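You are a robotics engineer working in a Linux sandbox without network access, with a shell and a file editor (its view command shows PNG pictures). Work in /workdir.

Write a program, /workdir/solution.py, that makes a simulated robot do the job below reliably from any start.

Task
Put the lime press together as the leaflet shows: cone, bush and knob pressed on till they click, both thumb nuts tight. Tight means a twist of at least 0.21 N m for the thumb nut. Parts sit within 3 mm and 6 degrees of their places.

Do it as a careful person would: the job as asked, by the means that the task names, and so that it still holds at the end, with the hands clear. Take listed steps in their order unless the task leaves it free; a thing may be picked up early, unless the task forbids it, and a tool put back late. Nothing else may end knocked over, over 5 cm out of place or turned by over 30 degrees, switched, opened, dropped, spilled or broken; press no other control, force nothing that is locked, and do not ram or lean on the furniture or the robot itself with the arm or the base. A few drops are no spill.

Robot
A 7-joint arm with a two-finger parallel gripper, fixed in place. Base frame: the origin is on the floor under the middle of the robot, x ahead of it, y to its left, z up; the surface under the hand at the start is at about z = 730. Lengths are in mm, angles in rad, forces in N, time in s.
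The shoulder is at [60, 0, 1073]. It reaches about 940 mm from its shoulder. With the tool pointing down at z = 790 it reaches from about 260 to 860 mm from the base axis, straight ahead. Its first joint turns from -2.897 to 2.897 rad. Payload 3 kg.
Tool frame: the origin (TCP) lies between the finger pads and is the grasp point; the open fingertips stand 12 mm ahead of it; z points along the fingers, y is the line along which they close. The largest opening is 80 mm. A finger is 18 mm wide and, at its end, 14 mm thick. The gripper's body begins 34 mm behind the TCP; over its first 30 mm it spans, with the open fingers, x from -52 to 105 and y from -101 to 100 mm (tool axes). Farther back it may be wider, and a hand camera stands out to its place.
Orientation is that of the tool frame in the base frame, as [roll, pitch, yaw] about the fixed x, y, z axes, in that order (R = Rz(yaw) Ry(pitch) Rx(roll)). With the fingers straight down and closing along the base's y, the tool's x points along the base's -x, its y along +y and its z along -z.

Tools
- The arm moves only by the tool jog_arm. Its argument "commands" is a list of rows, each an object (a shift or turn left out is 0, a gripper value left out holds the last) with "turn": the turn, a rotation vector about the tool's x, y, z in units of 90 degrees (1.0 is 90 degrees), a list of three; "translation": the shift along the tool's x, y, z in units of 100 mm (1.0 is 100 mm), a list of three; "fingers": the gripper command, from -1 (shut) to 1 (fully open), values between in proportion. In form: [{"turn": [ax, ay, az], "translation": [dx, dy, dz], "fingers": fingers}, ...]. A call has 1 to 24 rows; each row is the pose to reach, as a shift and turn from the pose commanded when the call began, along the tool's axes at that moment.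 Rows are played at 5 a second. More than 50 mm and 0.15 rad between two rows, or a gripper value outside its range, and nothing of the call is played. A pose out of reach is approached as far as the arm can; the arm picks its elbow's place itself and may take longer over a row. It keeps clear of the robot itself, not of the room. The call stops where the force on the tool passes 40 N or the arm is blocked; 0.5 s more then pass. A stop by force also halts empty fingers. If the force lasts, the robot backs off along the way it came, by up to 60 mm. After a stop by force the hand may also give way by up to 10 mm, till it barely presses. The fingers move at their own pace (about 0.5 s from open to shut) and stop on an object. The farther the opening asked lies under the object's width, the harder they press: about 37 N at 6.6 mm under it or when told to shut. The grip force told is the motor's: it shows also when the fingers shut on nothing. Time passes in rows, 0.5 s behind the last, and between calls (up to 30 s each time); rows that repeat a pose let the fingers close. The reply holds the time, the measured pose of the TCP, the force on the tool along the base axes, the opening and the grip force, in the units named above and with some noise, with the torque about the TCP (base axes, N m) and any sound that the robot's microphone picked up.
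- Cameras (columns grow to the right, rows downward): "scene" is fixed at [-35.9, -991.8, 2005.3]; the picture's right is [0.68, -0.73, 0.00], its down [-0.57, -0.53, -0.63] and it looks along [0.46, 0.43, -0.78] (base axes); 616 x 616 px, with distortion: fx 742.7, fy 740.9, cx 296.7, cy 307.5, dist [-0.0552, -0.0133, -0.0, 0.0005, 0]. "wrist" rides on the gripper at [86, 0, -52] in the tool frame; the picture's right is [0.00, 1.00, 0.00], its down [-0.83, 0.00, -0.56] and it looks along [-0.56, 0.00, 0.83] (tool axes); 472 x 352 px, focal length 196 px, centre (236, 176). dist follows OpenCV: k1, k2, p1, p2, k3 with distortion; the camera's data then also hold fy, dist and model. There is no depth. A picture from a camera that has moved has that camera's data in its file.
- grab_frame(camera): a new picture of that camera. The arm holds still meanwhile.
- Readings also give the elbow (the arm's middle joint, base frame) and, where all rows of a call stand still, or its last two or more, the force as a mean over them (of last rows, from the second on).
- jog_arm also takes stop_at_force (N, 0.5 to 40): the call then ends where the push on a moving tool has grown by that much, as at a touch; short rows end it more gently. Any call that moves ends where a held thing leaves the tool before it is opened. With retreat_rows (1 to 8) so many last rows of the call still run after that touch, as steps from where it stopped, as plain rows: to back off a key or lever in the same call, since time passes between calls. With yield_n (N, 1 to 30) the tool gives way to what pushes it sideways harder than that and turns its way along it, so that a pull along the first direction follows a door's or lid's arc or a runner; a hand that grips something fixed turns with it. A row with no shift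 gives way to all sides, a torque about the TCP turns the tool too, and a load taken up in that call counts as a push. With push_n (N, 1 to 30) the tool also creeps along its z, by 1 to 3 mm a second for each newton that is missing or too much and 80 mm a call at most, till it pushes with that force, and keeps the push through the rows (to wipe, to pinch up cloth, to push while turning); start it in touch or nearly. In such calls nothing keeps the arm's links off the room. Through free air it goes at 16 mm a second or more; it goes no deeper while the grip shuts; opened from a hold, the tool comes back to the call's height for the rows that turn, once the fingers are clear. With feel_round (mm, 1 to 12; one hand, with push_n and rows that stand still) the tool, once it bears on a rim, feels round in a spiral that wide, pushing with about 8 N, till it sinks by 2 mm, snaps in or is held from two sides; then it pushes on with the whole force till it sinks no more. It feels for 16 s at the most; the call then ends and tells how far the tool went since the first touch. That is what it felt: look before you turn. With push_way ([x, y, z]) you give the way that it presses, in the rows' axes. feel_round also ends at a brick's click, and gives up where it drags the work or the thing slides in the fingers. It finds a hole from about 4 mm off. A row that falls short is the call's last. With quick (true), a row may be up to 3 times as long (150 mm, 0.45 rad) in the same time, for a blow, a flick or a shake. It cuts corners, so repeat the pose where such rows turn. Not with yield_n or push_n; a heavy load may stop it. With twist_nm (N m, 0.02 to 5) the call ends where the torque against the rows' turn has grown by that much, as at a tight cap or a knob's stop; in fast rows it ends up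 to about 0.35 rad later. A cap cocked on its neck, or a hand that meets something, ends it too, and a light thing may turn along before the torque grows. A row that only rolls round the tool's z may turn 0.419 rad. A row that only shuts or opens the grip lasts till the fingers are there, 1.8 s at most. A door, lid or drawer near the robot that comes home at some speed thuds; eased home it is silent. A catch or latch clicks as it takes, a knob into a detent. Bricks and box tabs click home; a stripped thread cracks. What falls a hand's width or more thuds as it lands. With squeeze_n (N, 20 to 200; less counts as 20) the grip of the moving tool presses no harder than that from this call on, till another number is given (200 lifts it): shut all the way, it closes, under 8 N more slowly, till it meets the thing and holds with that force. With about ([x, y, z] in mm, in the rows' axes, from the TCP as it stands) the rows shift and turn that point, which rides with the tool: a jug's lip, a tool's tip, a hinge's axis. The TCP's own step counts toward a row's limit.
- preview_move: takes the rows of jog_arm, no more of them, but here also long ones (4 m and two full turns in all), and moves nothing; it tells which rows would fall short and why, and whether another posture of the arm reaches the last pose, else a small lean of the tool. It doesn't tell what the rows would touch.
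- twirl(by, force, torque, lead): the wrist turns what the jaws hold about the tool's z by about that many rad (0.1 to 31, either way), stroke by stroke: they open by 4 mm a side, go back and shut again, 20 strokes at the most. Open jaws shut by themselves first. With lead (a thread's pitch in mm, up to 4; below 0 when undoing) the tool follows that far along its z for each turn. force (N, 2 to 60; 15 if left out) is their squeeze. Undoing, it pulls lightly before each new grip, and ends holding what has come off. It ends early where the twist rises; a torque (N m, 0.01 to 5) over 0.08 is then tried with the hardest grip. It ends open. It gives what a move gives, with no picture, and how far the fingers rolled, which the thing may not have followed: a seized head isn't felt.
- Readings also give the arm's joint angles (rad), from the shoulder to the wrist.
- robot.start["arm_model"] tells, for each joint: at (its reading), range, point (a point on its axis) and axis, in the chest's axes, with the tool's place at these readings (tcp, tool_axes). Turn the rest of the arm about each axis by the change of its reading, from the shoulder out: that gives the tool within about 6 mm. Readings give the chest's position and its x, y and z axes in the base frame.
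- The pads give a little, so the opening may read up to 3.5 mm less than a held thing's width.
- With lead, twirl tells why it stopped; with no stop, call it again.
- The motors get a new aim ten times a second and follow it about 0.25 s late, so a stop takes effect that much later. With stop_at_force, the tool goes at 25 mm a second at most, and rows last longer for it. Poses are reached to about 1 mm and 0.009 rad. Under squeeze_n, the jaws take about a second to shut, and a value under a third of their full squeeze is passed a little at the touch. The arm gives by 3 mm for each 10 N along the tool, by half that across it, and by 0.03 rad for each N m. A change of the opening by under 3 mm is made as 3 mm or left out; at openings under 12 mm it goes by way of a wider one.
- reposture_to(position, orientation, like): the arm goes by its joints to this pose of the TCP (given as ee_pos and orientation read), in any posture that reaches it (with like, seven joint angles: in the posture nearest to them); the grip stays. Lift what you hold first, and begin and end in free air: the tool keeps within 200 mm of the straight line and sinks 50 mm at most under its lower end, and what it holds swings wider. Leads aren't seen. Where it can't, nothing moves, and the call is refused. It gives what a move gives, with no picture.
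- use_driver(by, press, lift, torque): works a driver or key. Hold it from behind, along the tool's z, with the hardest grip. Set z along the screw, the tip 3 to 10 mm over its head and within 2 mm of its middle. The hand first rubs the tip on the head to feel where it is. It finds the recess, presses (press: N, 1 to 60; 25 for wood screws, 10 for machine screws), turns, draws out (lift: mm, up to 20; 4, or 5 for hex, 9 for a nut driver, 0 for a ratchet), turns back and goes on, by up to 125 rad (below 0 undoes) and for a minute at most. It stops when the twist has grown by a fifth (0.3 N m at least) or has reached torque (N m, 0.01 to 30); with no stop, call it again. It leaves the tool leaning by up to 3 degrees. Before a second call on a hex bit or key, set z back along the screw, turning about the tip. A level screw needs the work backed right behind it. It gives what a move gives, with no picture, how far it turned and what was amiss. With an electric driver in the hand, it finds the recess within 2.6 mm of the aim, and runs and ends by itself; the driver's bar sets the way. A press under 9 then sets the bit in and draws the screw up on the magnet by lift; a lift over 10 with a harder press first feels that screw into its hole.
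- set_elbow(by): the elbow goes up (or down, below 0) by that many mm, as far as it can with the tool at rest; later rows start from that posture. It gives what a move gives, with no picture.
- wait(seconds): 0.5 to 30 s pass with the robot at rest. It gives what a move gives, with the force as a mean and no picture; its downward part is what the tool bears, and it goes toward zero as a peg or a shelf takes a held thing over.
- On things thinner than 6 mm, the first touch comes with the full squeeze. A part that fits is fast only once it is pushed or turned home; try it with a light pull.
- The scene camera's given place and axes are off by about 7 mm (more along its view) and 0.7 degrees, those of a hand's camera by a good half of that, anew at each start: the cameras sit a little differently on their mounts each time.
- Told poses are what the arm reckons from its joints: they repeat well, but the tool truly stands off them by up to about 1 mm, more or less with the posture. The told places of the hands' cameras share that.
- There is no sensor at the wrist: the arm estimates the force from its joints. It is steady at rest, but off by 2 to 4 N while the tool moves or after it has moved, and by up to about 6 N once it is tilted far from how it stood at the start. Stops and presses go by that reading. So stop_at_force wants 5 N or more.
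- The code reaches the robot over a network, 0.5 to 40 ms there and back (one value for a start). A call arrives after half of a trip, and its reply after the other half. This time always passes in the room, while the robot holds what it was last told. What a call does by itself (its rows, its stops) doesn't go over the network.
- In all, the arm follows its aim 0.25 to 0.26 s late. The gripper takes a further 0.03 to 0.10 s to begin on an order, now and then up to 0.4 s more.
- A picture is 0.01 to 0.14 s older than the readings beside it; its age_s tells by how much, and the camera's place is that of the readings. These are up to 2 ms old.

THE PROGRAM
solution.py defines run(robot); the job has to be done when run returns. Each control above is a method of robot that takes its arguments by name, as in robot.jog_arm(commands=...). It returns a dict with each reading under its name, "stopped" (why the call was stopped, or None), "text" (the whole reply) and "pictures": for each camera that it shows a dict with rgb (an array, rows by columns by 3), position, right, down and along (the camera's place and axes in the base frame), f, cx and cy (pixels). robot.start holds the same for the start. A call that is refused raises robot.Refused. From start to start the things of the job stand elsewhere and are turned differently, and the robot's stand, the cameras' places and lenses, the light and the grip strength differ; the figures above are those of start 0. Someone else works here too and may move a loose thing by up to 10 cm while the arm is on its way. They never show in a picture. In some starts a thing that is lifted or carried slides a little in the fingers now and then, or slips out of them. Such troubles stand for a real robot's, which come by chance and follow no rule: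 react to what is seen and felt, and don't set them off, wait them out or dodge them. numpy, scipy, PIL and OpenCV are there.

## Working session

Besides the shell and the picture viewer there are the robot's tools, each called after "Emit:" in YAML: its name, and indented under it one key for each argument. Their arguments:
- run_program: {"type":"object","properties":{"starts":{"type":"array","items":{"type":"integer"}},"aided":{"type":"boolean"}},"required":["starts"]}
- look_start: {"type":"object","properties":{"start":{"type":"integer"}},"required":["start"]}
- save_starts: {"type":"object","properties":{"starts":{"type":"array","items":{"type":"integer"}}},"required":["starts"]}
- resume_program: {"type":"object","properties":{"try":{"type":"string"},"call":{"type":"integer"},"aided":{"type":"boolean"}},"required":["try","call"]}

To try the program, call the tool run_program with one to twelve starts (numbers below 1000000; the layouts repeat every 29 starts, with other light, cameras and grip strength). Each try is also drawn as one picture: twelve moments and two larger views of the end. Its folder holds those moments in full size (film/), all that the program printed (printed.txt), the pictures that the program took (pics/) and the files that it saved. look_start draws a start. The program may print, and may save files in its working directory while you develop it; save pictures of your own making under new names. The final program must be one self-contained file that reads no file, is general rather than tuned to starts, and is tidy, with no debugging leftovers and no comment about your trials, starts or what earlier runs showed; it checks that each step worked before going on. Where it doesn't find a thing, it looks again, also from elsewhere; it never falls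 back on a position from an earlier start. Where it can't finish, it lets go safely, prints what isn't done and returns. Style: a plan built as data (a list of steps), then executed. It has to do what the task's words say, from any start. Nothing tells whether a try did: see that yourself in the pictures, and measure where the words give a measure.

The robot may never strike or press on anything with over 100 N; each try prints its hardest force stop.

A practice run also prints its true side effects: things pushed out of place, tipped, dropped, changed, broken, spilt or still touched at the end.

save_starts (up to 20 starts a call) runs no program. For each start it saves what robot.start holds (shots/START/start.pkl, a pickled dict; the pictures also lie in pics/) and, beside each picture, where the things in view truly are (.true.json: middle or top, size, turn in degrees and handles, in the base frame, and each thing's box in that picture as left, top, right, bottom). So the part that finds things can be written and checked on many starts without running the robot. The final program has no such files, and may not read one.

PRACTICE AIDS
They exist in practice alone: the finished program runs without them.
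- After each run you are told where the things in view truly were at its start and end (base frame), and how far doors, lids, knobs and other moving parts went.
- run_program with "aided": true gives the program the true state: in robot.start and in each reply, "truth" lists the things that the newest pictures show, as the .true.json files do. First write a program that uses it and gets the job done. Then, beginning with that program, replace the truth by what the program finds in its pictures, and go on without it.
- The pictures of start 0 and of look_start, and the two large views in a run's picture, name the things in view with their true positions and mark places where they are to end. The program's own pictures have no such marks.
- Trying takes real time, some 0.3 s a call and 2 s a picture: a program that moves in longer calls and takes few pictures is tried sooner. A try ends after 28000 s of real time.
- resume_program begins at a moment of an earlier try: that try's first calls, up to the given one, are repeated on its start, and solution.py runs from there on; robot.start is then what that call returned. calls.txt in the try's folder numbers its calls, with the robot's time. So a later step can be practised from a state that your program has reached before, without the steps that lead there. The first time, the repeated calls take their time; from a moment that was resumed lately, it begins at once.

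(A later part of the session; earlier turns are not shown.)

View /workdir/v/a.png

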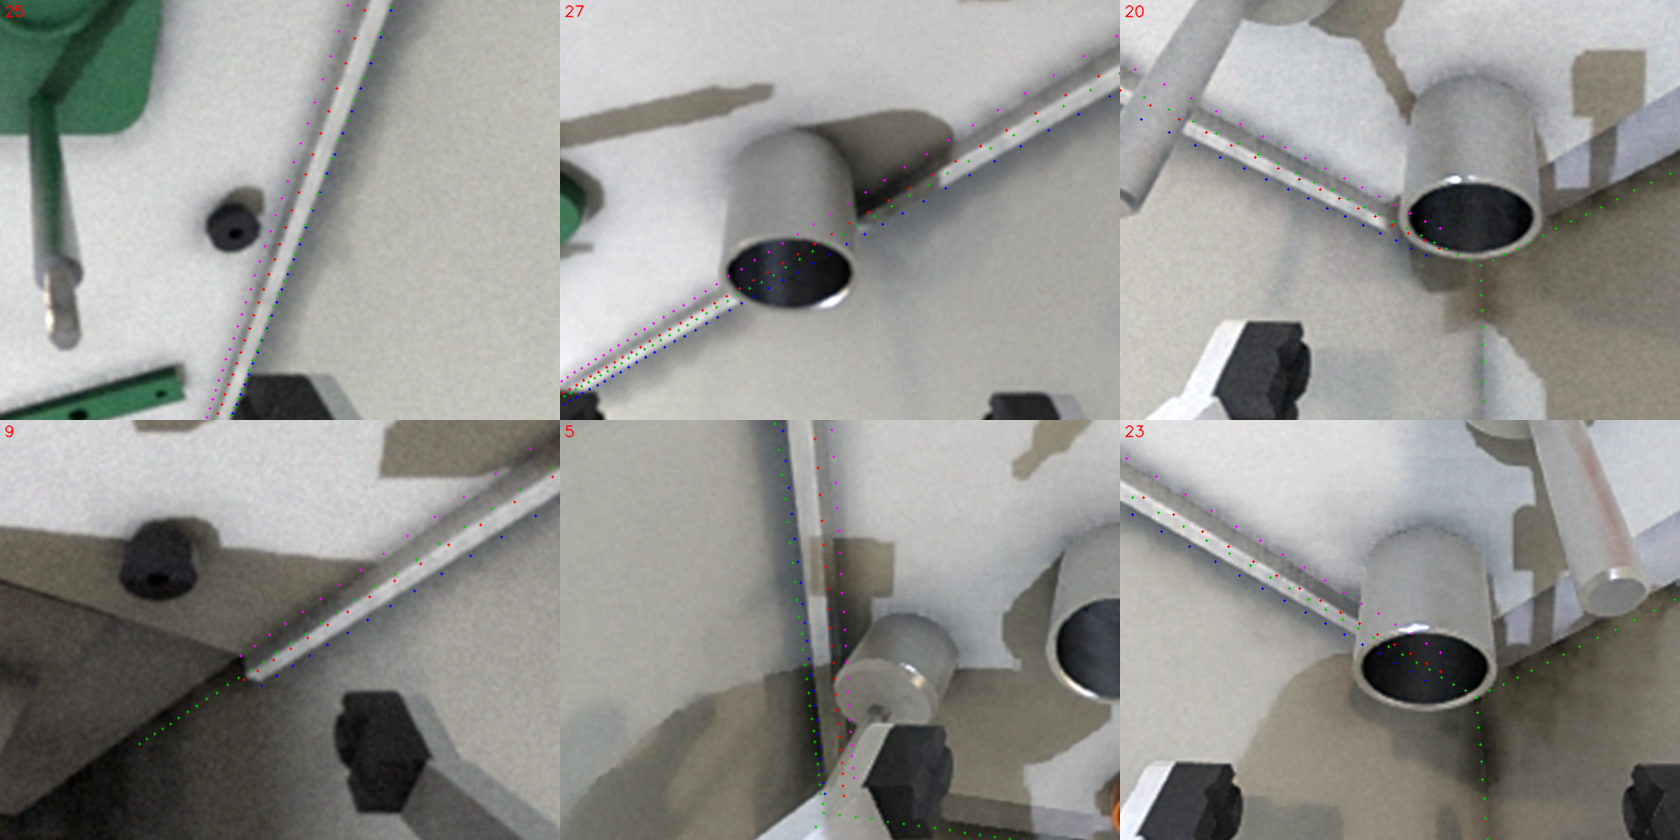

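```bash
cd /workdir; cat build.sh; wc -l dev/src/*.py; ls runs | tail -20
```

```text
#!/bin/sh
# ./build.sh [extra files]: development build;  ./build.sh final: tidy build
cd /workdir
if [ "$1" = final ]; then cat dev/src/*.py | grep -v '^ *note(' > solution.py
else cat dev/src/*.py dev/rec.py dev/dbg.py "$@" > solution.py; fi
python3 -c "import ast;ast.parse(open('solution.py').read())" && wc -l solution.py
  170 dev/src/a_geom.py
  119 dev/src/b_shapes.py
  150 dev/src/c_arm.py
  140 dev/src/d_move.py
  267 dev/src/e_eye.py
  116 dev/src/f_find.py
  147 dev/src/g_scout.py
  183 dev/src/h_hands.py
  165 dev/src/i_fit.py
   71 dev/src/j_plan.py
 1528 total
017_start5
017_start7
017_start9
018_start13
019_start13
019_start4
020_start13
020_start4
020_start6
020_start8
021_start13
021_start4
021_start6
022_start13
022_start20
023_start13
023_start20
024_start4
024_start6
025_start13
```

```bash
cd /workdir/dev/src; cat a_geom.py b_shapes.py c_arm.py
```

```text
"""Puts the lime press together in the leaflet's order.

The hand camera is calibrated on the stand. Parts are found by fitting their outlines to its
pictures, moves are checked against a model of the bench, and every step is checked by touch,
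sound and sight. Lengths are in mm, angles in rad, forces in N.
"""
from dataclasses import dataclass
from functools import cached_property
from itertools import product

import cv2
import numpy as np
from numpy.linalg import inv, norm
from scipy import ndimage
from scipy.spatial.transform import Rotation

# ---------------------------------------------------------------- geometry

PI = np.pi
DEG = PI / 180
UP = np.array([0.0, 0.0, 1.0])


def frame(position=(0, 0, 0), turn=(0, 0, 0)):
    """A 4x4 pose from a position and a rotation vector."""
    pose = np.eye(4)
    pose[:3, :3] = cv2.Rodrigues(np.array(turn, float))[0]
    pose[:3, 3] = position
    return pose


def hand_frame(point, yaw, lean=0.0):
    """The tool at a point, its camera looking towards yaw, its fingers leaning that way."""
    return frame(point, yaw * UP) @ frame(turn=(0, PI - lean, 0))


def apply(pose, points):
    return np.asarray(points, float) @ pose[:3, :3].T + pose[:3, 3]


def shifted(pose, shift):
    return frame(shift) @ pose


def heading(vector):
    return np.arctan2(vector[1], vector[0])


def wrap(angle):
    return (angle + PI) % (2 * PI) - PI


def tilt_of(pose):
    return np.arccos(np.clip(pose[2, 2], -1, 1))


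def ramp(value, low, high):
    return np.clip((value - low) / (high - low), 0, 1)


def spaced(start, end, step):
    """Values from start to end, both included, at most step apart."""
    span = np.max(np.abs(np.subtract(end, start)))
    return np.linspace(start, end, int(np.ceil(span / step)) + 1)


def lattice(*axes):
    return np.stack(np.meshgrid(*axes, indexing="ij"), axis=-1).astype(float)


def ring(radius, z, x=0.0, y=0.0, count=48):
    angle = np.arange(count) * 2 * PI / count
    return np.c_[x + radius * np.cos(angle), y + radius * np.sin(angle), np.full(count, float(z))]


def lathe(*profile, x=0.0, y=0.0, count=48):
    """Points on a turned surface, from its (radius, z) profile."""
    rows = [row for a, b in zip(profile, profile[1:]) for row in spaced(a, b, 20)[:-1]]
    return np.vstack([ring(r, z, x, y, count) for r, z in rows + [profile[-1]]])


def block(x, y, z, far=None, step=10):
    """Points on a box; with far = (x, y) its section tapers to those spans at the second z."""
    near = np.array([x, y], float)
    far = near if far is None else np.array(far, float)
    counts = [len(spaced(*span, step)) for span in (x, y, z)]
    grid = np.array(list(product(*(np.linspace(0, 1, max(n, 2)) for n in counts))))
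    grid = grid[((grid == 0) | (grid == 1)).any(1)]
    spans = near + grid[:, 2, None, None] * (far - near)
    flat = spans[..., 0] + grid[:, :2] * (spans[..., 1] - spans[..., 0])
    return np.c_[flat, z[0] + grid[:, 2] * (z[1] - z[0])]


def corners(x, y, z):
    return np.array(list(product(x, y, z)), float)


def rounded_plate(half_x, half_y, radius, z):
    arc = ring(radius, z) + 1e-9
    return np.vstack([arc + (sx * (half_x - radius), sy * (half_y - radius), 0)
                      for sx, sy in product((-1, 1), repeat=2)])


FACETS = np.vstack([ring(np.cos(e), np.sin(e), count=16) for e in np.arange(-60, 61, 30) * DEG]
                   + [UP, -UP])


class Solid:
    """The convex hull of some points, in a paint; one can see as deep into it as it is hollow."""

    def __init__(self, points, paint="steel", hollow=0.0):
        self.points, self.paint, self.hollow = points, paint, hollow
        self.support = (points @ FACETS.T).max(0)
        self.low, self.high = points.min(0), points.max(0)

    def distance(self, points, reach):
        """Distances to the points, exact only below reach."""
        result = np.maximum(self.low - points, points - self.high).max(1)
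        near = result < reach
        result[near] = (points[near] @ FACETS.T - self.support).max(1)
        return result

    def entry(self, eye, rays):
        """Where each ray from the eye enters the solid, in ray lengths; inf for a miss."""
        result = np.full(len(rays), np.inf)
        middle = (self.low + self.high) / 2 - eye
        aimed = norm(np.cross(rays, middle), axis=1) < norm(self.high - self.low) / 2 * norm(rays, axis=1)
        if aimed.any():
            slope = rays[aimed] @ FACETS.T + 1e-12
            crossing = (self.support - FACETS @ eye) / slope
            enter = np.where(slope < 0, crossing, 0).max(1)
            leave = np.where(slope > 0, crossing, np.inf).min(1)
            result[aimed] = np.where(enter < leave, enter + self.hollow, np.inf)
        return result


@dataclass
class Rim:
    """A circular edge on a face that looks along the part's z (facing 1) or against it (-1)."""
    points: np.ndarray
    facing: int = 1
    paint: str = "hole"


class Shape:
    def __init__(self, *solids, rims=()):
        self.solids, self.rims, self.paint = solids, rims, solids[0].paint
        self.points = np.vstack([solid.points for solid in solids])
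        self.middle = (self.points.min(0) + self.points.max(0)) / 2
        self.radius = norm(self.points - self.middle, axis=1).max()


@dataclass(eq=False)
class Body:
    shape: Shape
    pose: np.ndarray

    @property
    def middle(self):
        return apply(self.pose, self.shape.middle)

    def distance(self, points, reach=100.0):
        local = apply(inv(self.pose), points)
        return np.min([solid.distance(local, reach) for solid in self.shape.solids], axis=0)

    def entry(self, eye, rays):
        eye, rays = apply(inv(self.pose), eye), rays @ self.pose[:3, :3]
        return np.min([solid.entry(eye, rays) for solid in self.shape.solids], axis=0)


# ---------------------------------------------------------------- the kit, the bench and the hand

BOARD_TOP, TABLE_TOP = 742.0, 730.0
POST_Y, POST_TOP, STUD_TOP = 68.0, 150.0, 175.0

STAND = Shape(
    Solid(np.vstack([rounded_plate(55, 85, 20, 0), rounded_plate(55, 85, 20, 14)]), "green"),
    *(Solid(lathe((7, 14), (7, POST_TOP), y=y)) for y in (-POST_Y, POST_Y)),
    *(Solid(lathe((4, POST_TOP), (4, STUD_TOP), y=y)) for y in (-POST_Y, POST_Y)))
STUD = Shape(Solid(lathe((4, POST_TOP), (4, STUD_TOP))))
CUP = Shape(Solid(lathe((28.2, 0), (29.2, 1), (29.2, 60))), rims=[Rim(ring(25.6, 60))])
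SIEVE = Shape(Solid(lathe((24.8, 0), (24.8, 8)), "orange"), Solid(lathe((29, 8), (29, 24)), "orange", hollow=14))
CONE = Shape(Solid(lathe((18, 0), (18, 17), (15.1, 25), (9.9, 32), (0.5, 37.5)), "gold"))
PLUNGER = Shape(Solid(lathe((24.4, 0), (24.4, 39.4), (21, 42.7))), Solid(lathe((5, 42.7), (5, 125))))
BAR = Shape(Solid(block((-85, 85), (-16, 16), (0, 12)), "green"),
            rims=[Rim(ring(r, 12, x=x)) for r, x in ((4.3, -POST_Y), (8.8, 0), (4.3, POST_Y))])
BUSH = Shape(Solid(lathe((8.3, 0), (8.3, 10)), "gold"), Solid(lathe((14, 10), (14, 21)), "gold"),
             rims=[Rim(ring(5.4, 21)), Rim(ring(5.4, 0), -1)])
NUT = Shape(Solid(lathe((12, 0), (12, 6)), "dark"), Solid(lathe((14.8, 6), (14.8, 17)), "dark"),
            rims=[Rim(ring(4.2, 17)), Rim(ring(4.2, 0), -1)])
KNOB = Shape(Solid(lathe((11.5, 0), (11.5, 9)), "red"),
             Solid(lathe((11.5, 9), (19, 13.7), (19, 26), (12.6, 31)), "red"), rims=[Rim(ring(5.2, 0), -1)])

# The bench, from the foot of the stand: x towards the back wall, y to the left.
BOARD_X, BOARD_Y = (-200, 160), (-430, 430)
GROUND = Shape(Solid(corners(BOARD_X, BOARD_Y, (-60, 0))),
               Solid(corners((-430, 200), (-900, 500), (-60, TABLE_TOP - BOARD_TOP))))
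SURROUNDS = Shape(
    Solid(corners((148, 200), BOARD_Y, (-60, 14))),
    Solid(lathe((6, -60), (6, 18), x=-90, y=-260)),
    Solid(corners((168, 400), (-1200, 700), (-700, 1200))),
    Solid(corners((-1200, 400), (478, 700), (-700, 1200))),
    Solid(np.vstack([corners((-98, 200), (-880, -434), (-12,)), corners((56, 200), (-880, -434), (254,))])))


FINGERTIP = 12.0


def finger_solids(gap):
    """The fingers in the tool's frame, at an opening."""
    def across(side, inner, outer):
        return side * (gap / 2 + inner), side * (gap / 2 + outer)

    return [solid for s in (-1, 1) for solid in (
        Solid(block((-9, 9), across(s, 0, 14), (FINGERTIP, -9), step=7)),
        Solid(block((-9, 9), across(s, 5, 15), (-5, -36), far=((-11, 11), across(s, 1, 28)), step=8)))]


PALM = Solid(block((-20, 20), (-100, 100), (-34, -100), far=((-32, 32), (-103, 103))))
HAND_POINTS = np.vstack([
    PALM.points,
    block((-54, -25), (-18, 18), (-54, -96)),
    block((74, 112), (-16, 16), (-44, -77)),
    block((72, 96), (-9, 9), (-70, -112), far=((28, 52), (-9, 9))),
    lathe((45, -100), (45, -160), count=24),
    block((-28, 28), (-105, -45), (-108, -152), step=15)])


@dataclass(frozen=True)
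class Seat:
    """Where a part belongs. Heights are those of the part's foot above the stand's."""
    part: str
    onto: str               # what the part has to be lined up with
    entry: float            # the height at which it meets that
    height: float           # the height at which it ends
    proud: float = 0.0      # how far above that it rests till it is made fast
    y: float = 0.0          # its place across the stand
    peeks: tuple = (0,)     # sideways shifts from which the camera sees past it


@dataclass(eq=False)
class Part(Body):
    """A part of the kit. Its pose is None while it isn't known."""
    name: str
    width: float            # between the fingers
    waist: float            # the height of that width above its foot
    hold: float             # the TCP's height above its foot in a straight grip
    round: bool = True
    seat: Seat = None
    fast: bool = False


class Bench:
    """What is known of the bench: where its fixed things, the stand and the parts are."""

    def __init__(self, parts):
        self.parts = parts
        self.ground, self.surrounds = Body(GROUND, None), Body(SURROUNDS, None)
        self.stand = Body(STAND, None)

    @property
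    def site(self):
        return self.ground.pose

    def set_site(self, pose):
        self.ground.pose = self.surrounds.pose = self.stand.pose = pose

    @property
    def press(self):
        return [self.stand] + [part for part in self.parts if part.seat]

    def part_in(self, seat):
        return next((part for part in self.parts if part.seat is seat), None)

    def move_press(self, pose):
        change = pose @ inv(self.stand.pose)
        for body in self.press:
            body.pose = change @ body.pose

    def things(self, but=()):
        return [body for body in (self.stand, *self.parts) if body.pose is not None and body not in but]

    def levels(self, point, doubt=25.0):
        """The heights at which something near the point may be standing."""
        x, y, _ = apply(inv(self.site), point)
        inside = min(x - BOARD_X[0], y - BOARD_Y[0], BOARD_Y[1] - y)
        return [BOARD_TOP] * bool(inside > -doubt) + [TABLE_TOP] * bool(inside < doubt)


# ---------------------------------------------------------------- the arm

class Trouble(Exception):
    """Something didn't go as planned; the step may be tried again."""


class Linkage:
    """The arm's kinematics. Every method works on a whole batch of postures."""

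    def __init__(self, start):
        model = start["arm_model"]
        chest = np.eye(4)
        chest[:3, :3], chest[:3, 3] = np.transpose(start["chest axes"]), start["chest position"]
        self.home, self.range = np.array(model["at"]), np.array(model["range"])
        self.points = apply(chest, model["point"])
        axes = np.array(model["axis"]) @ chest[:3, :3].T
        self.axes = axes / norm(axes, axis=1, keepdims=True)
        turn = Rotation.from_matrix(np.transpose(model["tool_axes"])).as_rotvec()
        self.tool = chest @ frame(model["tcp"], turn)
        self.twists = np.zeros((7, 4, 4))
        for twist, axis, point in zip(self.twists, self.axes, self.points):
            twist[:3, :3], twist[:3, 3] = np.cross(np.eye(3), axis), np.cross(point, axis)
        self.shoulder, elbow, wrist = self.points[[1, 3, 5]]
        side, motor = self.axes[5], apply(self.tool, (0, 0, -207))
        self.balls = (
            [(2, p, 85) for p in np.linspace(self.shoulder, elbow, 5)[2:]]
            + [(4, p, 80) for p in np.linspace(elbow, wrist, 8)[:4]]
            + [(4, p + 75 * side, 52) for p in np.linspace(wrist, wrist - 200 * self.axes[4], 6)]
            + [(4, wrist + d * side, 62) for d in (0, 40, 76)]
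            + [(5, p, 54) for p in (motor, (motor + wrist) / 2, apply(self.tool, (0, 0, -245)))])

    def links(self, postures):
        """How each link has moved from its place at the start."""
        angles = (np.atleast_2d(postures) - self.home)[..., None, None]
        steps = np.eye(4) + np.sin(angles) * self.twists + (1 - np.cos(angles)) * (self.twists @ self.twists)
        for joint in range(1, 7):
            steps[:, joint] = steps[:, joint - 1] @ steps[:, joint]
        return steps

    def reach(self, goals, seeds, rounds=14):
        """The postures nearest the seeds that put the tool at the goals, and which of them do."""
        postures = np.array(seeds, float)
        for _ in range(rounds):
            links = self.links(postures)
            tools = links[:, 6] @ self.tool
            turn = Rotation.from_matrix(goals[:, :3, :3] @ tools[:, :3, :3].transpose(0, 2, 1))
            error = np.c_[(goals - tools)[:, :3, 3] / 300, turn.as_rotvec()]
            axes = np.einsum("njab,jb->nja", links[..., :3, :3], self.axes)
            points = np.einsum("njab,jb->nja", links[..., :3, :3], self.points) + links[..., :3, 3]
            rates = np.concatenate([np.cross(axes, tools[:, None, :3, 3] - points) / 300, axes], axis=2)
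            weights = np.linalg.solve(rates.transpose(0, 2, 1) @ rates + 1e-4 * np.eye(6), error[..., None])
            step = (rates @ weights)[..., 0]
            postures += step / np.maximum(1, np.abs(step).max(1, keepdims=True) / 0.4)
        room = np.minimum(postures - self.range[:, 0], self.range[:, 1] - postures)
        return postures, (norm(error, axis=1) < 1e-3) & (room.min(1) > 0.15) & (postures[:, 3] > 0.62)

    def seeds(self, goals, swivel=0.0):
        """Postures with the elbow up, swung sideways by swivel, that suit the goals roughly."""
        wrists = goals[:, :3, 3] - 207 * goals[:, :3, 2] - self.shoulder
        azimuth = heading(wrists.T)
        roll = azimuth - heading(goals[:, :3, 1].T) + PI / 2
        middle = self.range[6].mean()
        seeds = np.tile([-swivel, 0.4, swivel, 1.9, 0, 0.9, 0], (len(goals), 1))
        seeds[:, 0] += azimuth
        seeds[:, 6] = middle + wrap(roll - middle)
        return seeds

    def track(self, posture, shift, step=12.0):
        """The postures along a straight shift of the tool, or None where it is out of reach."""
        tool = self.links(posture)[0, 6] @ self.tool
        goals = np.array([shifted(tool, part) for part in spaced(np.zeros(3), shift, step)])
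        postures, reached = self.reach(goals, np.tile(posture, (len(goals), 1)), rounds=8)
        return postures if reached.all() else None

    def clearance(self, postures, bodies, hand_points):
        """For each posture, the least distance from the arm and hand to any of the bodies."""
        links = self.links(postures)
        tools = links[:, 6] @ self.tool
        hand = hand_points @ tools[:, :3, :3].transpose(0, 2, 1) + tools[:, None, :3, 3]
        balls = np.stack([links[:, link, :3] @ np.append(p, 1) for link, p, _ in self.balls], axis=1)
        radii = np.array([radius for _, _, radius in self.balls])
        least = np.full(len(links), 60.0)
        for body in bodies:
            away = body.distance(balls.reshape(-1, 3), 120).reshape(len(links), -1) - radii
            least = np.minimum(least, away.min(1))
            near = body.distance(tools[:, :3, 3] - 50 * tools[:, :3, 2], 0) < 200
            if near.any():
                away = body.distance(hand[near].reshape(-1, 3), 30).reshape(near.sum(), -1)
                least[near] = np.minimum(least[near], away.min(1))
        return least


class Arm:
    """The robot's controls, in terms of poses in the base frame."""

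    def __init__(self, robot):
        self.robot, self.state = robot, robot.start
        self.aim = self.pose

    @property
    def pose(self):
        turn = Rotation.from_euler("xyz", self.state["orientation"])
        return frame(self.state["ee_pos"], turn.as_rotvec())

    @property
    def posture(self):
        return np.array(self.state["joint angles"], float)

    @property
    def gap(self):
        return self.state["finger_gap"]

    def command(self, control, aim=None, **arguments):
        """Runs a control that is meant to end at aim; tells whether it ran to its end."""
        try:
            self.state = getattr(self.robot, control)(**arguments)
        except self.robot.Refused as refusal:
            raise Trouble(f"the robot refused {control}: {refusal}") from None
        finished = not self.state["stopped"]
        self.aim = aim if finished and aim is not None else self.pose
        return finished

    def slide(self, goal, step=30.0, **options):
        """Moves the tool along a straight line; tells whether it got there."""
        change = inv(self.aim) @ goal
        shift, turn = change[:3, 3], Rotation.from_matrix(change[:3, :3]).as_rotvec()
        count = int(max(norm(shift) / step, norm(turn) / 0.1)) + 1
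        if count > 24:
            halfway = self.aim @ frame(shift / 2, turn / 2)
            return self.slide(halfway, step, **options) and self.slide(goal, step, **options)
        rows = [{"translation": (part * shift / 100).tolist(), "turn": (part * turn / (PI / 2)).tolist()}
                for part in np.arange(1, count + 1) / count]
        return self.command("jog_arm", goal, commands=rows, **options)

    def swing(self, goal, posture):
        """Moves joint by joint to the goal; tells whether it got there."""
        angles = Rotation.from_matrix(goal[:3, :3]).as_euler("xyz")
        return self.command("reposture_to", goal, position=goal[:3, 3].tolist(),
                            orientation=angles.tolist(), like=posture.tolist())

    def set_gap(self, gap, **options):
        row = {"fingers": float(np.clip(gap / 40 - 1, -1, 1))}
        self.command("jog_arm", self.aim, commands=[row], **options)

    def push_down(self, force):
        """Pushes with the force for a moment; tells whether something clicked home."""
        self.command("jog_arm", commands=[{}] * 8, push_n=force, push_way=(-self.pose[2, :3]).tolist())
        return any(sound in str(self.state.get("heard")) for sound in ("snap", "click"))
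```

```bash
cd /workdir/dev/src; cat d_move.py e_eye.py
```

```text
# ---------------------------------------------------------------- moving without touching

@dataclass(eq=False)
class Approach:
    """A tool pose, the hover pose that leads straight to it, and the arm's posture there."""
    goal: np.ndarray
    hover: np.ndarray
    posture: np.ndarray
    cost: float


class Mover:
    """Chooses and makes moves that keep the arm, the hand and its load clear of known bodies."""

    LEVERS = np.array([800, 800, 500, 550, 250, 250, 130])
    RISES = (30, 60, 90, 120, 160, 220, 300)

    def __init__(self, arm, bench):
        self.arm, self.bench, self.linkage = arm, bench, Linkage(arm.robot.start)
        self.load = self.grip = self.perch = None

    @property
    def ground(self):
        return [] if self.bench.site is None else [self.bench.ground]

    def obstacles(self, but=()):
        return [] if self.bench.site is None else [self.bench.surrounds, *self.bench.things((self.load, *but))]

    def hand_points(self, gap, laden=True):
        points = [HAND_POINTS] + [solid.points for solid in finger_solids(gap)]
        if laden and self.load:
            points.append(apply(self.grip, self.load.shape.points))
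        return np.vstack(points)

    def choose(self, goals, costs, gap, retreats=(0, 0, 0), close=(), least=3.0):
        """The cheapest of the goals that can be approached, or None.

        Each retreat leads from a goal to its hover pose. The hand may come very near the ground
        and the close bodies, and its load may touch them.
        """
        goals, now = np.array(goals), self.arm.posture
        retreats = np.broadcast_to(retreats, (len(goals), 3))
        hand, laden = self.hand_points(gap, laden=False), self.hand_points(gap)
        distant = self.obstacles(but=close)

        def penalty(postures):
            room, near, above = (self.linkage.clearance(postures, *pair)
                                 for pair in ((distant, laden), (close, hand), (self.ground, hand)))
            fits = (room >= least) & (np.minimum(near, above) >= 0.8)
            return np.where(fits, 1.2 * ramp(room, 18, 3) ** 2 + 0.5 * ramp(near, 12, 1) ** 2, np.inf)

        options = []
        for swivel in (0, -0.45, 0.45, -0.9, 0.9):
            postures, reached = self.linkage.reach(goals, self.linkage.seeds(goals, swivel))
            totals = np.add(costs, 0.3 * abs(swivel) + 0.03 * norm(postures - now, axis=1))
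            options += [(totals[i], i, postures[i]) for i in np.flatnonzero(reached)]
        options.sort(key=lambda option: option[0])
        best = Approach(None, None, None, np.inf)
        for first in range(0, len(options), 24):
            batch = options[first:first + 24]
            if batch[0][0] >= best.cost - 0.05:
                break
            for (cost, i, posture), at_goal in zip(batch, penalty([option[2] for option in batch])):
                path = self.linkage.track(posture, retreats[i]) if cost + at_goal < best.cost else None
                total = np.inf if path is None else cost + penalty(path).max()
                if total < best.cost:
                    best = Approach(goals[i], shifted(goals[i], retreats[i]), path[-1], total)
        return best if best.goal is not None else None

    def route(self, posture):
        """How far to rise before and sink after a swing to the posture, and where that ends; or None."""
        points, bodies = self.hand_points(self.arm.gap), self.ground + self.obstacles()

        def room(postures):
            return self.linkage.clearance(postures, bodies, points)

        def risen(start):
            ends = {0: start}
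            for rise in self.RISES:
                path = self.linkage.track(start, rise * UP)
                if path is None or room(path).min() < min(3, room(start)[0] - 1.5):
                    break
                ends[rise] = path[-1]
            return ends

        ups, downs = risen(self.arm.posture), risen(posture)
        hemmed = min(room(list(ends.values())).max() for ends in (ups, downs))
        for margin in (16, 9, 4) if hemmed > 5 else (hemmed - 1.5,):
            for rise, sink in sorted(product(ups, downs), key=norm):
                count = int(np.abs(ups[rise] - downs[sink]) @ self.LEVERS / max(margin, 6)) + 2
                if room(np.linspace(ups[rise], downs[sink], count)).min() >= margin:
                    return rise, sink, downs[sink]
        return None

    def travel(self, approach):
        """Goes to the approach's hover pose, by way of the perch if there is no nearer way."""
        route = self.route(approach.posture)
        if route is None and self.perch not in (None, approach):
            self.travel(self.perch)
            route = self.route(approach.posture)
        if route is None:
            raise Trouble("there is no free way for the arm")
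        rise, sink, posture = route
        if rise:
            self.slide(shifted(self.arm.aim, rise * UP))
        self.swing(shifted(approach.hover, sink * UP), posture)
        if sink:
            self.slide(approach.hover)

    def swing(self, goal, posture):
        """Swings the joints to the posture, in two halves where the tool's way is much curved."""
        halfway = (self.arm.posture + posture) / 2
        middle = self.linkage.links(halfway)[0, 6] @ self.linkage.tool
        if norm((middle - (self.arm.pose + goal) / 2)[:3, 3]) > 120:
            self.swing(middle, halfway)
        self.check(self.arm.swing(goal, posture))

    def slide(self, goal, step=30.0):
        if not np.allclose(goal, self.arm.aim):
            self.check(self.arm.slide(goal, step))

    def feel(self, goal, force=8.0):
        """Moves gently towards the goal; tells whether it got there without a touch."""
        if self.arm.slide(goal, 4.0, stop_at_force=force):
            return True
        self.check_load()
        return False

    def check(self, finished):
        self.check_load()
        if not finished:
            raise Trouble(f"a move ended early: {self.arm.state['stopped']}")

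    def check_load(self):
        if self.load and (self.arm.gap < 4 or "left the tool" in (self.arm.state["stopped"] or "")):
            lost, self.load = self.load, None
            lost.pose = None
            raise Trouble(f"the {lost.name} slipped out of the fingers")


# ---------------------------------------------------------------- seeing

HUES = {"green": (140, 45), "gold": (43, 12), "orange": (22, 9), "red": (0, 11)}


def camera_frame(shot):
    pose = np.eye(4)
    pose[:3] = np.transpose([shot["right"], shot["down"], shot["along"], shot["position"]])
    return pose


def sample(image, pixels):
    """An image's values at an array (rows, columns, 2) of pixels."""
    pixels = pixels.astype(np.float32)
    return cv2.remap(image, pixels[..., 0], pixels[..., 1], cv2.INTER_LINEAR, borderMode=cv2.BORDER_REPLICATE)


@dataclass
class Outline:
    """Points on a body's visible edges: in its own frame, in the picture, and their outward normals."""
    points: np.ndarray
    pixels: np.ndarray
    normals: np.ndarray
    paints: np.ndarray


class Picture:
    """A picture of the hand camera, balanced so that the board is white."""

    def __init__(self, shot, eye, gap):
        self.eye, self.hand = eye, camera_frame(shot) @ inv(eye.told_mount)
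        self.focal, self.centre = shot["f"], np.array([shot["cx"], shot["cy"]])
        self.size = np.array(shot["rgb"].shape[1::-1])
        self.blinds = [Body(Shape(PALM, *finger_solids(gap)), self.hand)]
        rgb = shot["rgb"].astype(np.float32) + 1
        light = rgb.mean(2)
        bright = light >= np.median(light)
        cast = np.median(rgb[bright] / light[bright, None], axis=0)
        self.colour = (rgb / cast / np.percentile(light, 85)).astype(np.float32)
        self.grain = float(np.median(np.sqrt(np.square(np.gradient(self.smooth, axis=1)).mean(2))))

    @property
    def smooth(self):
        return cv2.GaussianBlur(self.colour, (0, 0), 0.7)

    @property
    def camera(self):
        return self.hand @ self.eye.mount

    def pixels(self, seen):
        """Pixels of points given in the camera's frame."""
        return seen[..., :2] / np.maximum(seen[..., 2:], 1) * self.focal + self.centre

    def project(self, points):
        return self.pixels(apply(inv(self.camera), points))

    def rays(self, pixels):
        return np.c_[(pixels - self.centre) / self.focal, np.ones(len(pixels))] @ self.camera[:3, :3].T

    def inside(self, pixels, border=3):
        return ((pixels > border) & (pixels < self.size - 1 - border)).all(-1)

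    def depths(self, pixels, bodies):
        """How deep in the picture the nearest of the bodies lies at each pixel."""
        eye, rays = self.camera[:3, 3], self.rays(pixels)
        return np.min([body.entry(eye, rays) for body in bodies], axis=0)

    def shows(self, body, others):
        """The share of the body that is in the picture and not hidden by the hand or the others."""
        seen = apply(inv(self.camera) @ body.pose, body.shape.points[::5])
        pixels = self.pixels(seen)
        clear = self.depths(pixels, [*self.blinds, *others]) > seen[:, 2]
        return np.mean(clear & self.inside(pixels) & (seen[:, 2] > 20))

    def silhouette(self, bodies, grow=2):
        mask = np.zeros(self.size[::-1], np.uint8)
        for body in bodies:
            for solid in body.shape.solids:
                seen = apply(inv(self.camera) @ body.pose, solid.points)
                if (seen[:, 2] > 5).any():
                    hull = cv2.convexHull(self.pixels(seen[seen[:, 2] > 5]).round().astype(np.int32))
                    cv2.fillConvexPoly(mask, hull, 1)
        return cv2.dilate(mask, np.ones((2 * grow + 1,) * 2, np.uint8)) > 0

    @cached_property
    def paints(self):
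        """For each paint, how well each pixel matches it."""
        hue, saturation, value = cv2.split(cv2.cvtColor(self.smooth, cv2.COLOR_RGB2HSV))
        vivid = ramp(saturation * value / (value + 0.06), 0.18, 0.36)
        maps = {name: vivid * ramp(np.abs((hue - middle + 180) % 360 - 180), 1.3 * span, 0.8 * span)
                for name, (middle, span) in HUES.items()}
        maps["dark"] = ramp(np.log(value), -0.25, -1.6) * (1 - vivid)
        maps["steel"] = (1 - vivid) * ramp(value, 0.2, 0.34)
        return maps

    @cached_property
    def edge_maps(self):
        """How clearly an edge passes each pixel, for eight directions of its normal."""
        right, down = np.gradient(self.smooth, axis=(1, 0))
        across = [np.sqrt(np.square(x * right + y * down).mean(2)) for x, y, _ in ring(1, 0, count=16)[:8].tolist()]
        return np.float16([ramp(across[i] - across[i - 4], self.grain, 2 * self.grain + 0.025) for i in range(8)])

    def edge_strength(self, pixels, normals):
        direction = np.round(heading(normals.T) * 8 / PI).astype(int) % 8
        column, row = np.moveaxis(np.clip(pixels.round().astype(int), 0, self.size - 1), -1, 0)
        return self.edge_maps[direction, row, column]

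    def trace(self, seen, spacing):
        """Samples the hull of points in the camera's frame: the points, pixels and outward normals."""
        seen = seen[seen[:, 2] > 8]
        if len(seen) < 3:
            return np.zeros((0, 3)), np.zeros((0, 2)), np.zeros((0, 2))
        first = seen[cv2.convexHull(self.pixels(seen).astype(np.float32), returnPoints=False)[:, 0]]
        second = np.roll(first, -1, axis=0)
        sides = self.pixels(second) - self.pixels(first)
        lengths = norm(sides, axis=1) + 1e-9
        ends = np.cumsum(lengths)
        marks = np.arange(spacing / 2, ends[-1], spacing)
        side = np.searchsorted(ends, marks)
        first, second = first[side], second[side]
        part = (1 - (ends[side] - marks) / lengths[side])[:, None]
        part = part * first[:, 2:] / (part * first[:, 2:] + (1 - part) * second[:, 2:])
        points = first + part * (second - first)
        pixels, normals = self.pixels(points), sides[side, ::-1] * (1, -1) / lengths[side, None]
        keep = self.inside(pixels)
        return points[keep], pixels[keep], normals[keep]

    def outline(self, body, others=None, spacing=2.0):
        """The body's edges that neither itself nor, if given, the hand and the others hide."""
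        relative = inv(self.camera) @ body.pose
        eye = inv(relative)[:3, 3]
        rims = [rim for rim in body.shape.rims if rim.facing * (eye[2] - rim.points[0, 2]) > 0.2 * norm(eye)]
        pieces = []
        for piece in (*body.shape.solids, *rims):
            seen, pixels, normals = self.trace(apply(relative, piece.points), spacing)
            rays = self.rays(pixels + 2 * normals) @ body.pose[:3, :3]
            keep = np.ones(len(seen), bool)
            for solid in body.shape.solids:
                if solid is not piece:
                    keep &= solid.entry(eye, rays) >= (np.inf if solid.paint == piece.paint else seen[:, 2] - 6)
            pieces.append((seen[keep], pixels[keep], normals[keep], np.full(keep.sum(), piece.paint, object)))
        seen, pixels, normals, paints = (np.concatenate(column) for column in zip(*pieces))
        keep = np.ones(len(seen), bool)
        if others is not None:
            for offset in (-1.5, 2.5):
                keep &= self.depths(pixels + offset * normals, [*self.blinds, *others]) > seen[:, 2] - 1
        return Outline(apply(inv(relative), seen[keep]), pixels[keep], normals[keep], paints[keep])

    def find_edges(self, outline, reach):
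        """Looks along the outline's normals: the likeliest edge pixel on each, and its quality."""
        steps = np.arange(-reach - 2, reach + 2.1, 0.5)
        lines = outline.pixels[:, None] + steps[:, None] * outline.normals[:, None]
        along = outline.normals[:, None, ::-1] * (1, -1)
        values = np.mean([sample(self.colour, lines + side * along) for side in (-0.8, 0, 0.8)], axis=0)
        slope = np.sqrt(np.square(values[:, 3:-1] + values[:, 4:] - values[:, 1:-3] - values[:, :-4]).mean(2)) / 3
        before, peak, after = slope[:, 1:-3], slope[:, 2:-2], slope[:, 3:-1]
        quality = ramp(peak, self.grain, 2 * self.grain + 0.04) * (peak >= before) * (peak >= after)
        for paint in set(outline.paints) - {"steel"}:
            rows = outline.paints == paint
            inner = -4 * values[rows].mean(2) if paint == "hole" else sample(self.paints[paint], lines[rows])
            quality[rows] *= ramp(inner[:, :-8] - inner[:, 8:], 0, 0.5)
        steps = steps[4:-4]
        best = np.arange(len(lines)), np.argmax(quality * peak ** 0.3 * np.exp(-0.5 * (steps / reach) ** 2), axis=1)
        before, peak, after = before[best], peak[best], after[best]
        fine = np.clip((before - after) / np.minimum(before - 2 * peak + after, -1e-6) / 4, -0.25, 0.25)
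        return outline.pixels + (steps[best[1]] + fine)[:, None] * outline.normals, quality[best]


class Eye:
    """The hand camera: where it sits, and fitting bodies to its pictures."""

    def __init__(self, arm):
        self.arm = arm
        self.mount = self.told_mount = inv(arm.pose) @ camera_frame(arm.robot.start["pictures"]["wrist"])
        self.bleed = 0.25

    def snap(self):
        return Picture(self.arm.robot.grab_frame(camera="wrist")["pictures"]["wrist"], self, self.arm.gap)

    def fit(self, body, spread, pictures, others, reaches=(4, 2.5, 1.5), calibrate=False):
        """The pose near the body's at which its edges lie on those in the pictures.

        The spread tells how far it may be shifted along, and turned about, its own axes. With
        calibrate, the camera's mount and the bleeding of light across edges are fitted too.
        """
        mount, bleed, pivot = self.mount, self.bleed, body.shape.middle
        ways = np.diag([*spread, *(calibrate * np.array([5, 5, 5, 0.01, 0.01, 0.01, 0.3]))])
        ways = ways[ways.any(1)]

        def model(values):
            change = values @ ways
            return (body.pose @ frame(pivot + change[:3], change[3:6]) @ frame(-pivot),
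                    mount @ frame(change[6:9], change[9:12]), bleed + change[12])

        def misses(pose, mount, bleed):
            return np.concatenate([
                ((picture.pixels(apply(inv(picture.hand @ mount) @ pose, outline.points)) - edges)
                 * outline.normals).sum(1) - bleed * np.where(outline.paints == "hole", 0, 1)
                for picture, outline, edges, _ in found])

        values, pose, unit = np.zeros(len(ways)), body.pose, np.eye(len(ways))
        for reach in reaches:
            outlines = [(picture, picture.outline(Body(body.shape, pose), others)) for picture in pictures]
            found = [(picture, outline, *picture.find_edges(outline, reach))
                     for picture, outline in outlines if len(outline.points)]
            if not found:
                break
            quality = np.concatenate([item[3] for item in found])
            miss = misses(*model(values))
            rates = np.transpose([(misses(*model(values + 0.01 * way)) - miss) / 0.01 for way in unit])
            step = np.zeros(len(values))
            for scale in (reach, reach / 2, reach / 4, reach / 4):
                weights = 3 * quality / (1 + ((miss + rates @ step) / scale) ** 2)
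                step = -np.linalg.solve(rates.T * weights @ rates + unit, rates.T @ (weights * miss) + values)
            values = values + step
            pose, self.mount, self.bleed = model(values)
        return pose

    def sweep(self, body, shifts, pictures, others):
        """Roughly how well the body's outline suits the pictures at each of the shifts."""
        total, count = np.zeros(len(shifts)), 0.5
        for picture in pictures:
            depth = apply(inv(picture.camera), body.middle)[2]
            if depth < 40 or not picture.inside(picture.project(body.middle), 0):
                continue
            scale = picture.focal / depth
            outline = picture.outline(body, others, spacing=scale * body.shape.radius / 9)
            painted = outline.paints == body.shape.paint
            if painted.sum() < 10:
                continue
            pixels = picture.project(apply(body.pose, outline.points) + shifts[:, None])
            if body.shape.paint == "steel":
                match = picture.edge_strength(pixels, outline.normals)
            else:
                paint, margin = picture.paints[body.shape.paint], (1 + 2 * scale) * outline.normals
                match = (sample(paint, pixels - margin) - sample(paint, pixels + margin))[:, painted]
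            total, count = total + match.mean(1, dtype=float), count + 1
        return total / count

    def likeness(self, body, pictures, others):
        """From 0 to 1, how well the pictures bear out the body: by its edges and by its paint."""
        matched, due, shared, covered = 0.0, 1e-6, 0.0, 1e-6
        paint = body.shape.paint
        for picture in pictures:
            outline = picture.outline(body, others)
            if len(outline.points) < 8:
                continue
            found, quality = picture.find_edges(outline, 1.5)
            miss = ((outline.pixels - found) * outline.normals).sum(1) - self.bleed
            matched += quality @ np.exp(-0.5 * (miss / 0.8) ** 2)
            due += np.where(outline.paints == "hole", 0.6, 1).sum()
            painted = Body(Shape(*(s for s in body.shape.solids if s.paint == paint)), body.pose)
            extent = picture.project(apply(body.pose, painted.shape.points))
            low, high = extent.min(0), extent.max(0)
            low, high = low - 0.2 * (high - low), high + 0.2 * (high - low)
            grid = np.stack(np.meshgrid(*np.linspace(low, high, 22).T), axis=-1).reshape(-1, 2)
            grid = grid[picture.inside(grid)]
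            if not len(grid):
                continue
            depth = picture.depths(grid, [painted])
            clear = picture.depths(grid, [*picture.blinds, *others]) >= depth
            own, match = np.isfinite(depth)[clear], sample(picture.paints[paint], grid[:, None])[clear, 0]
            shared += match[own].sum()
            covered += own.sum() + (0 if paint == "steel" else match[~own].sum())
        return float(matched / due * (shared / covered) ** 0.5)
```

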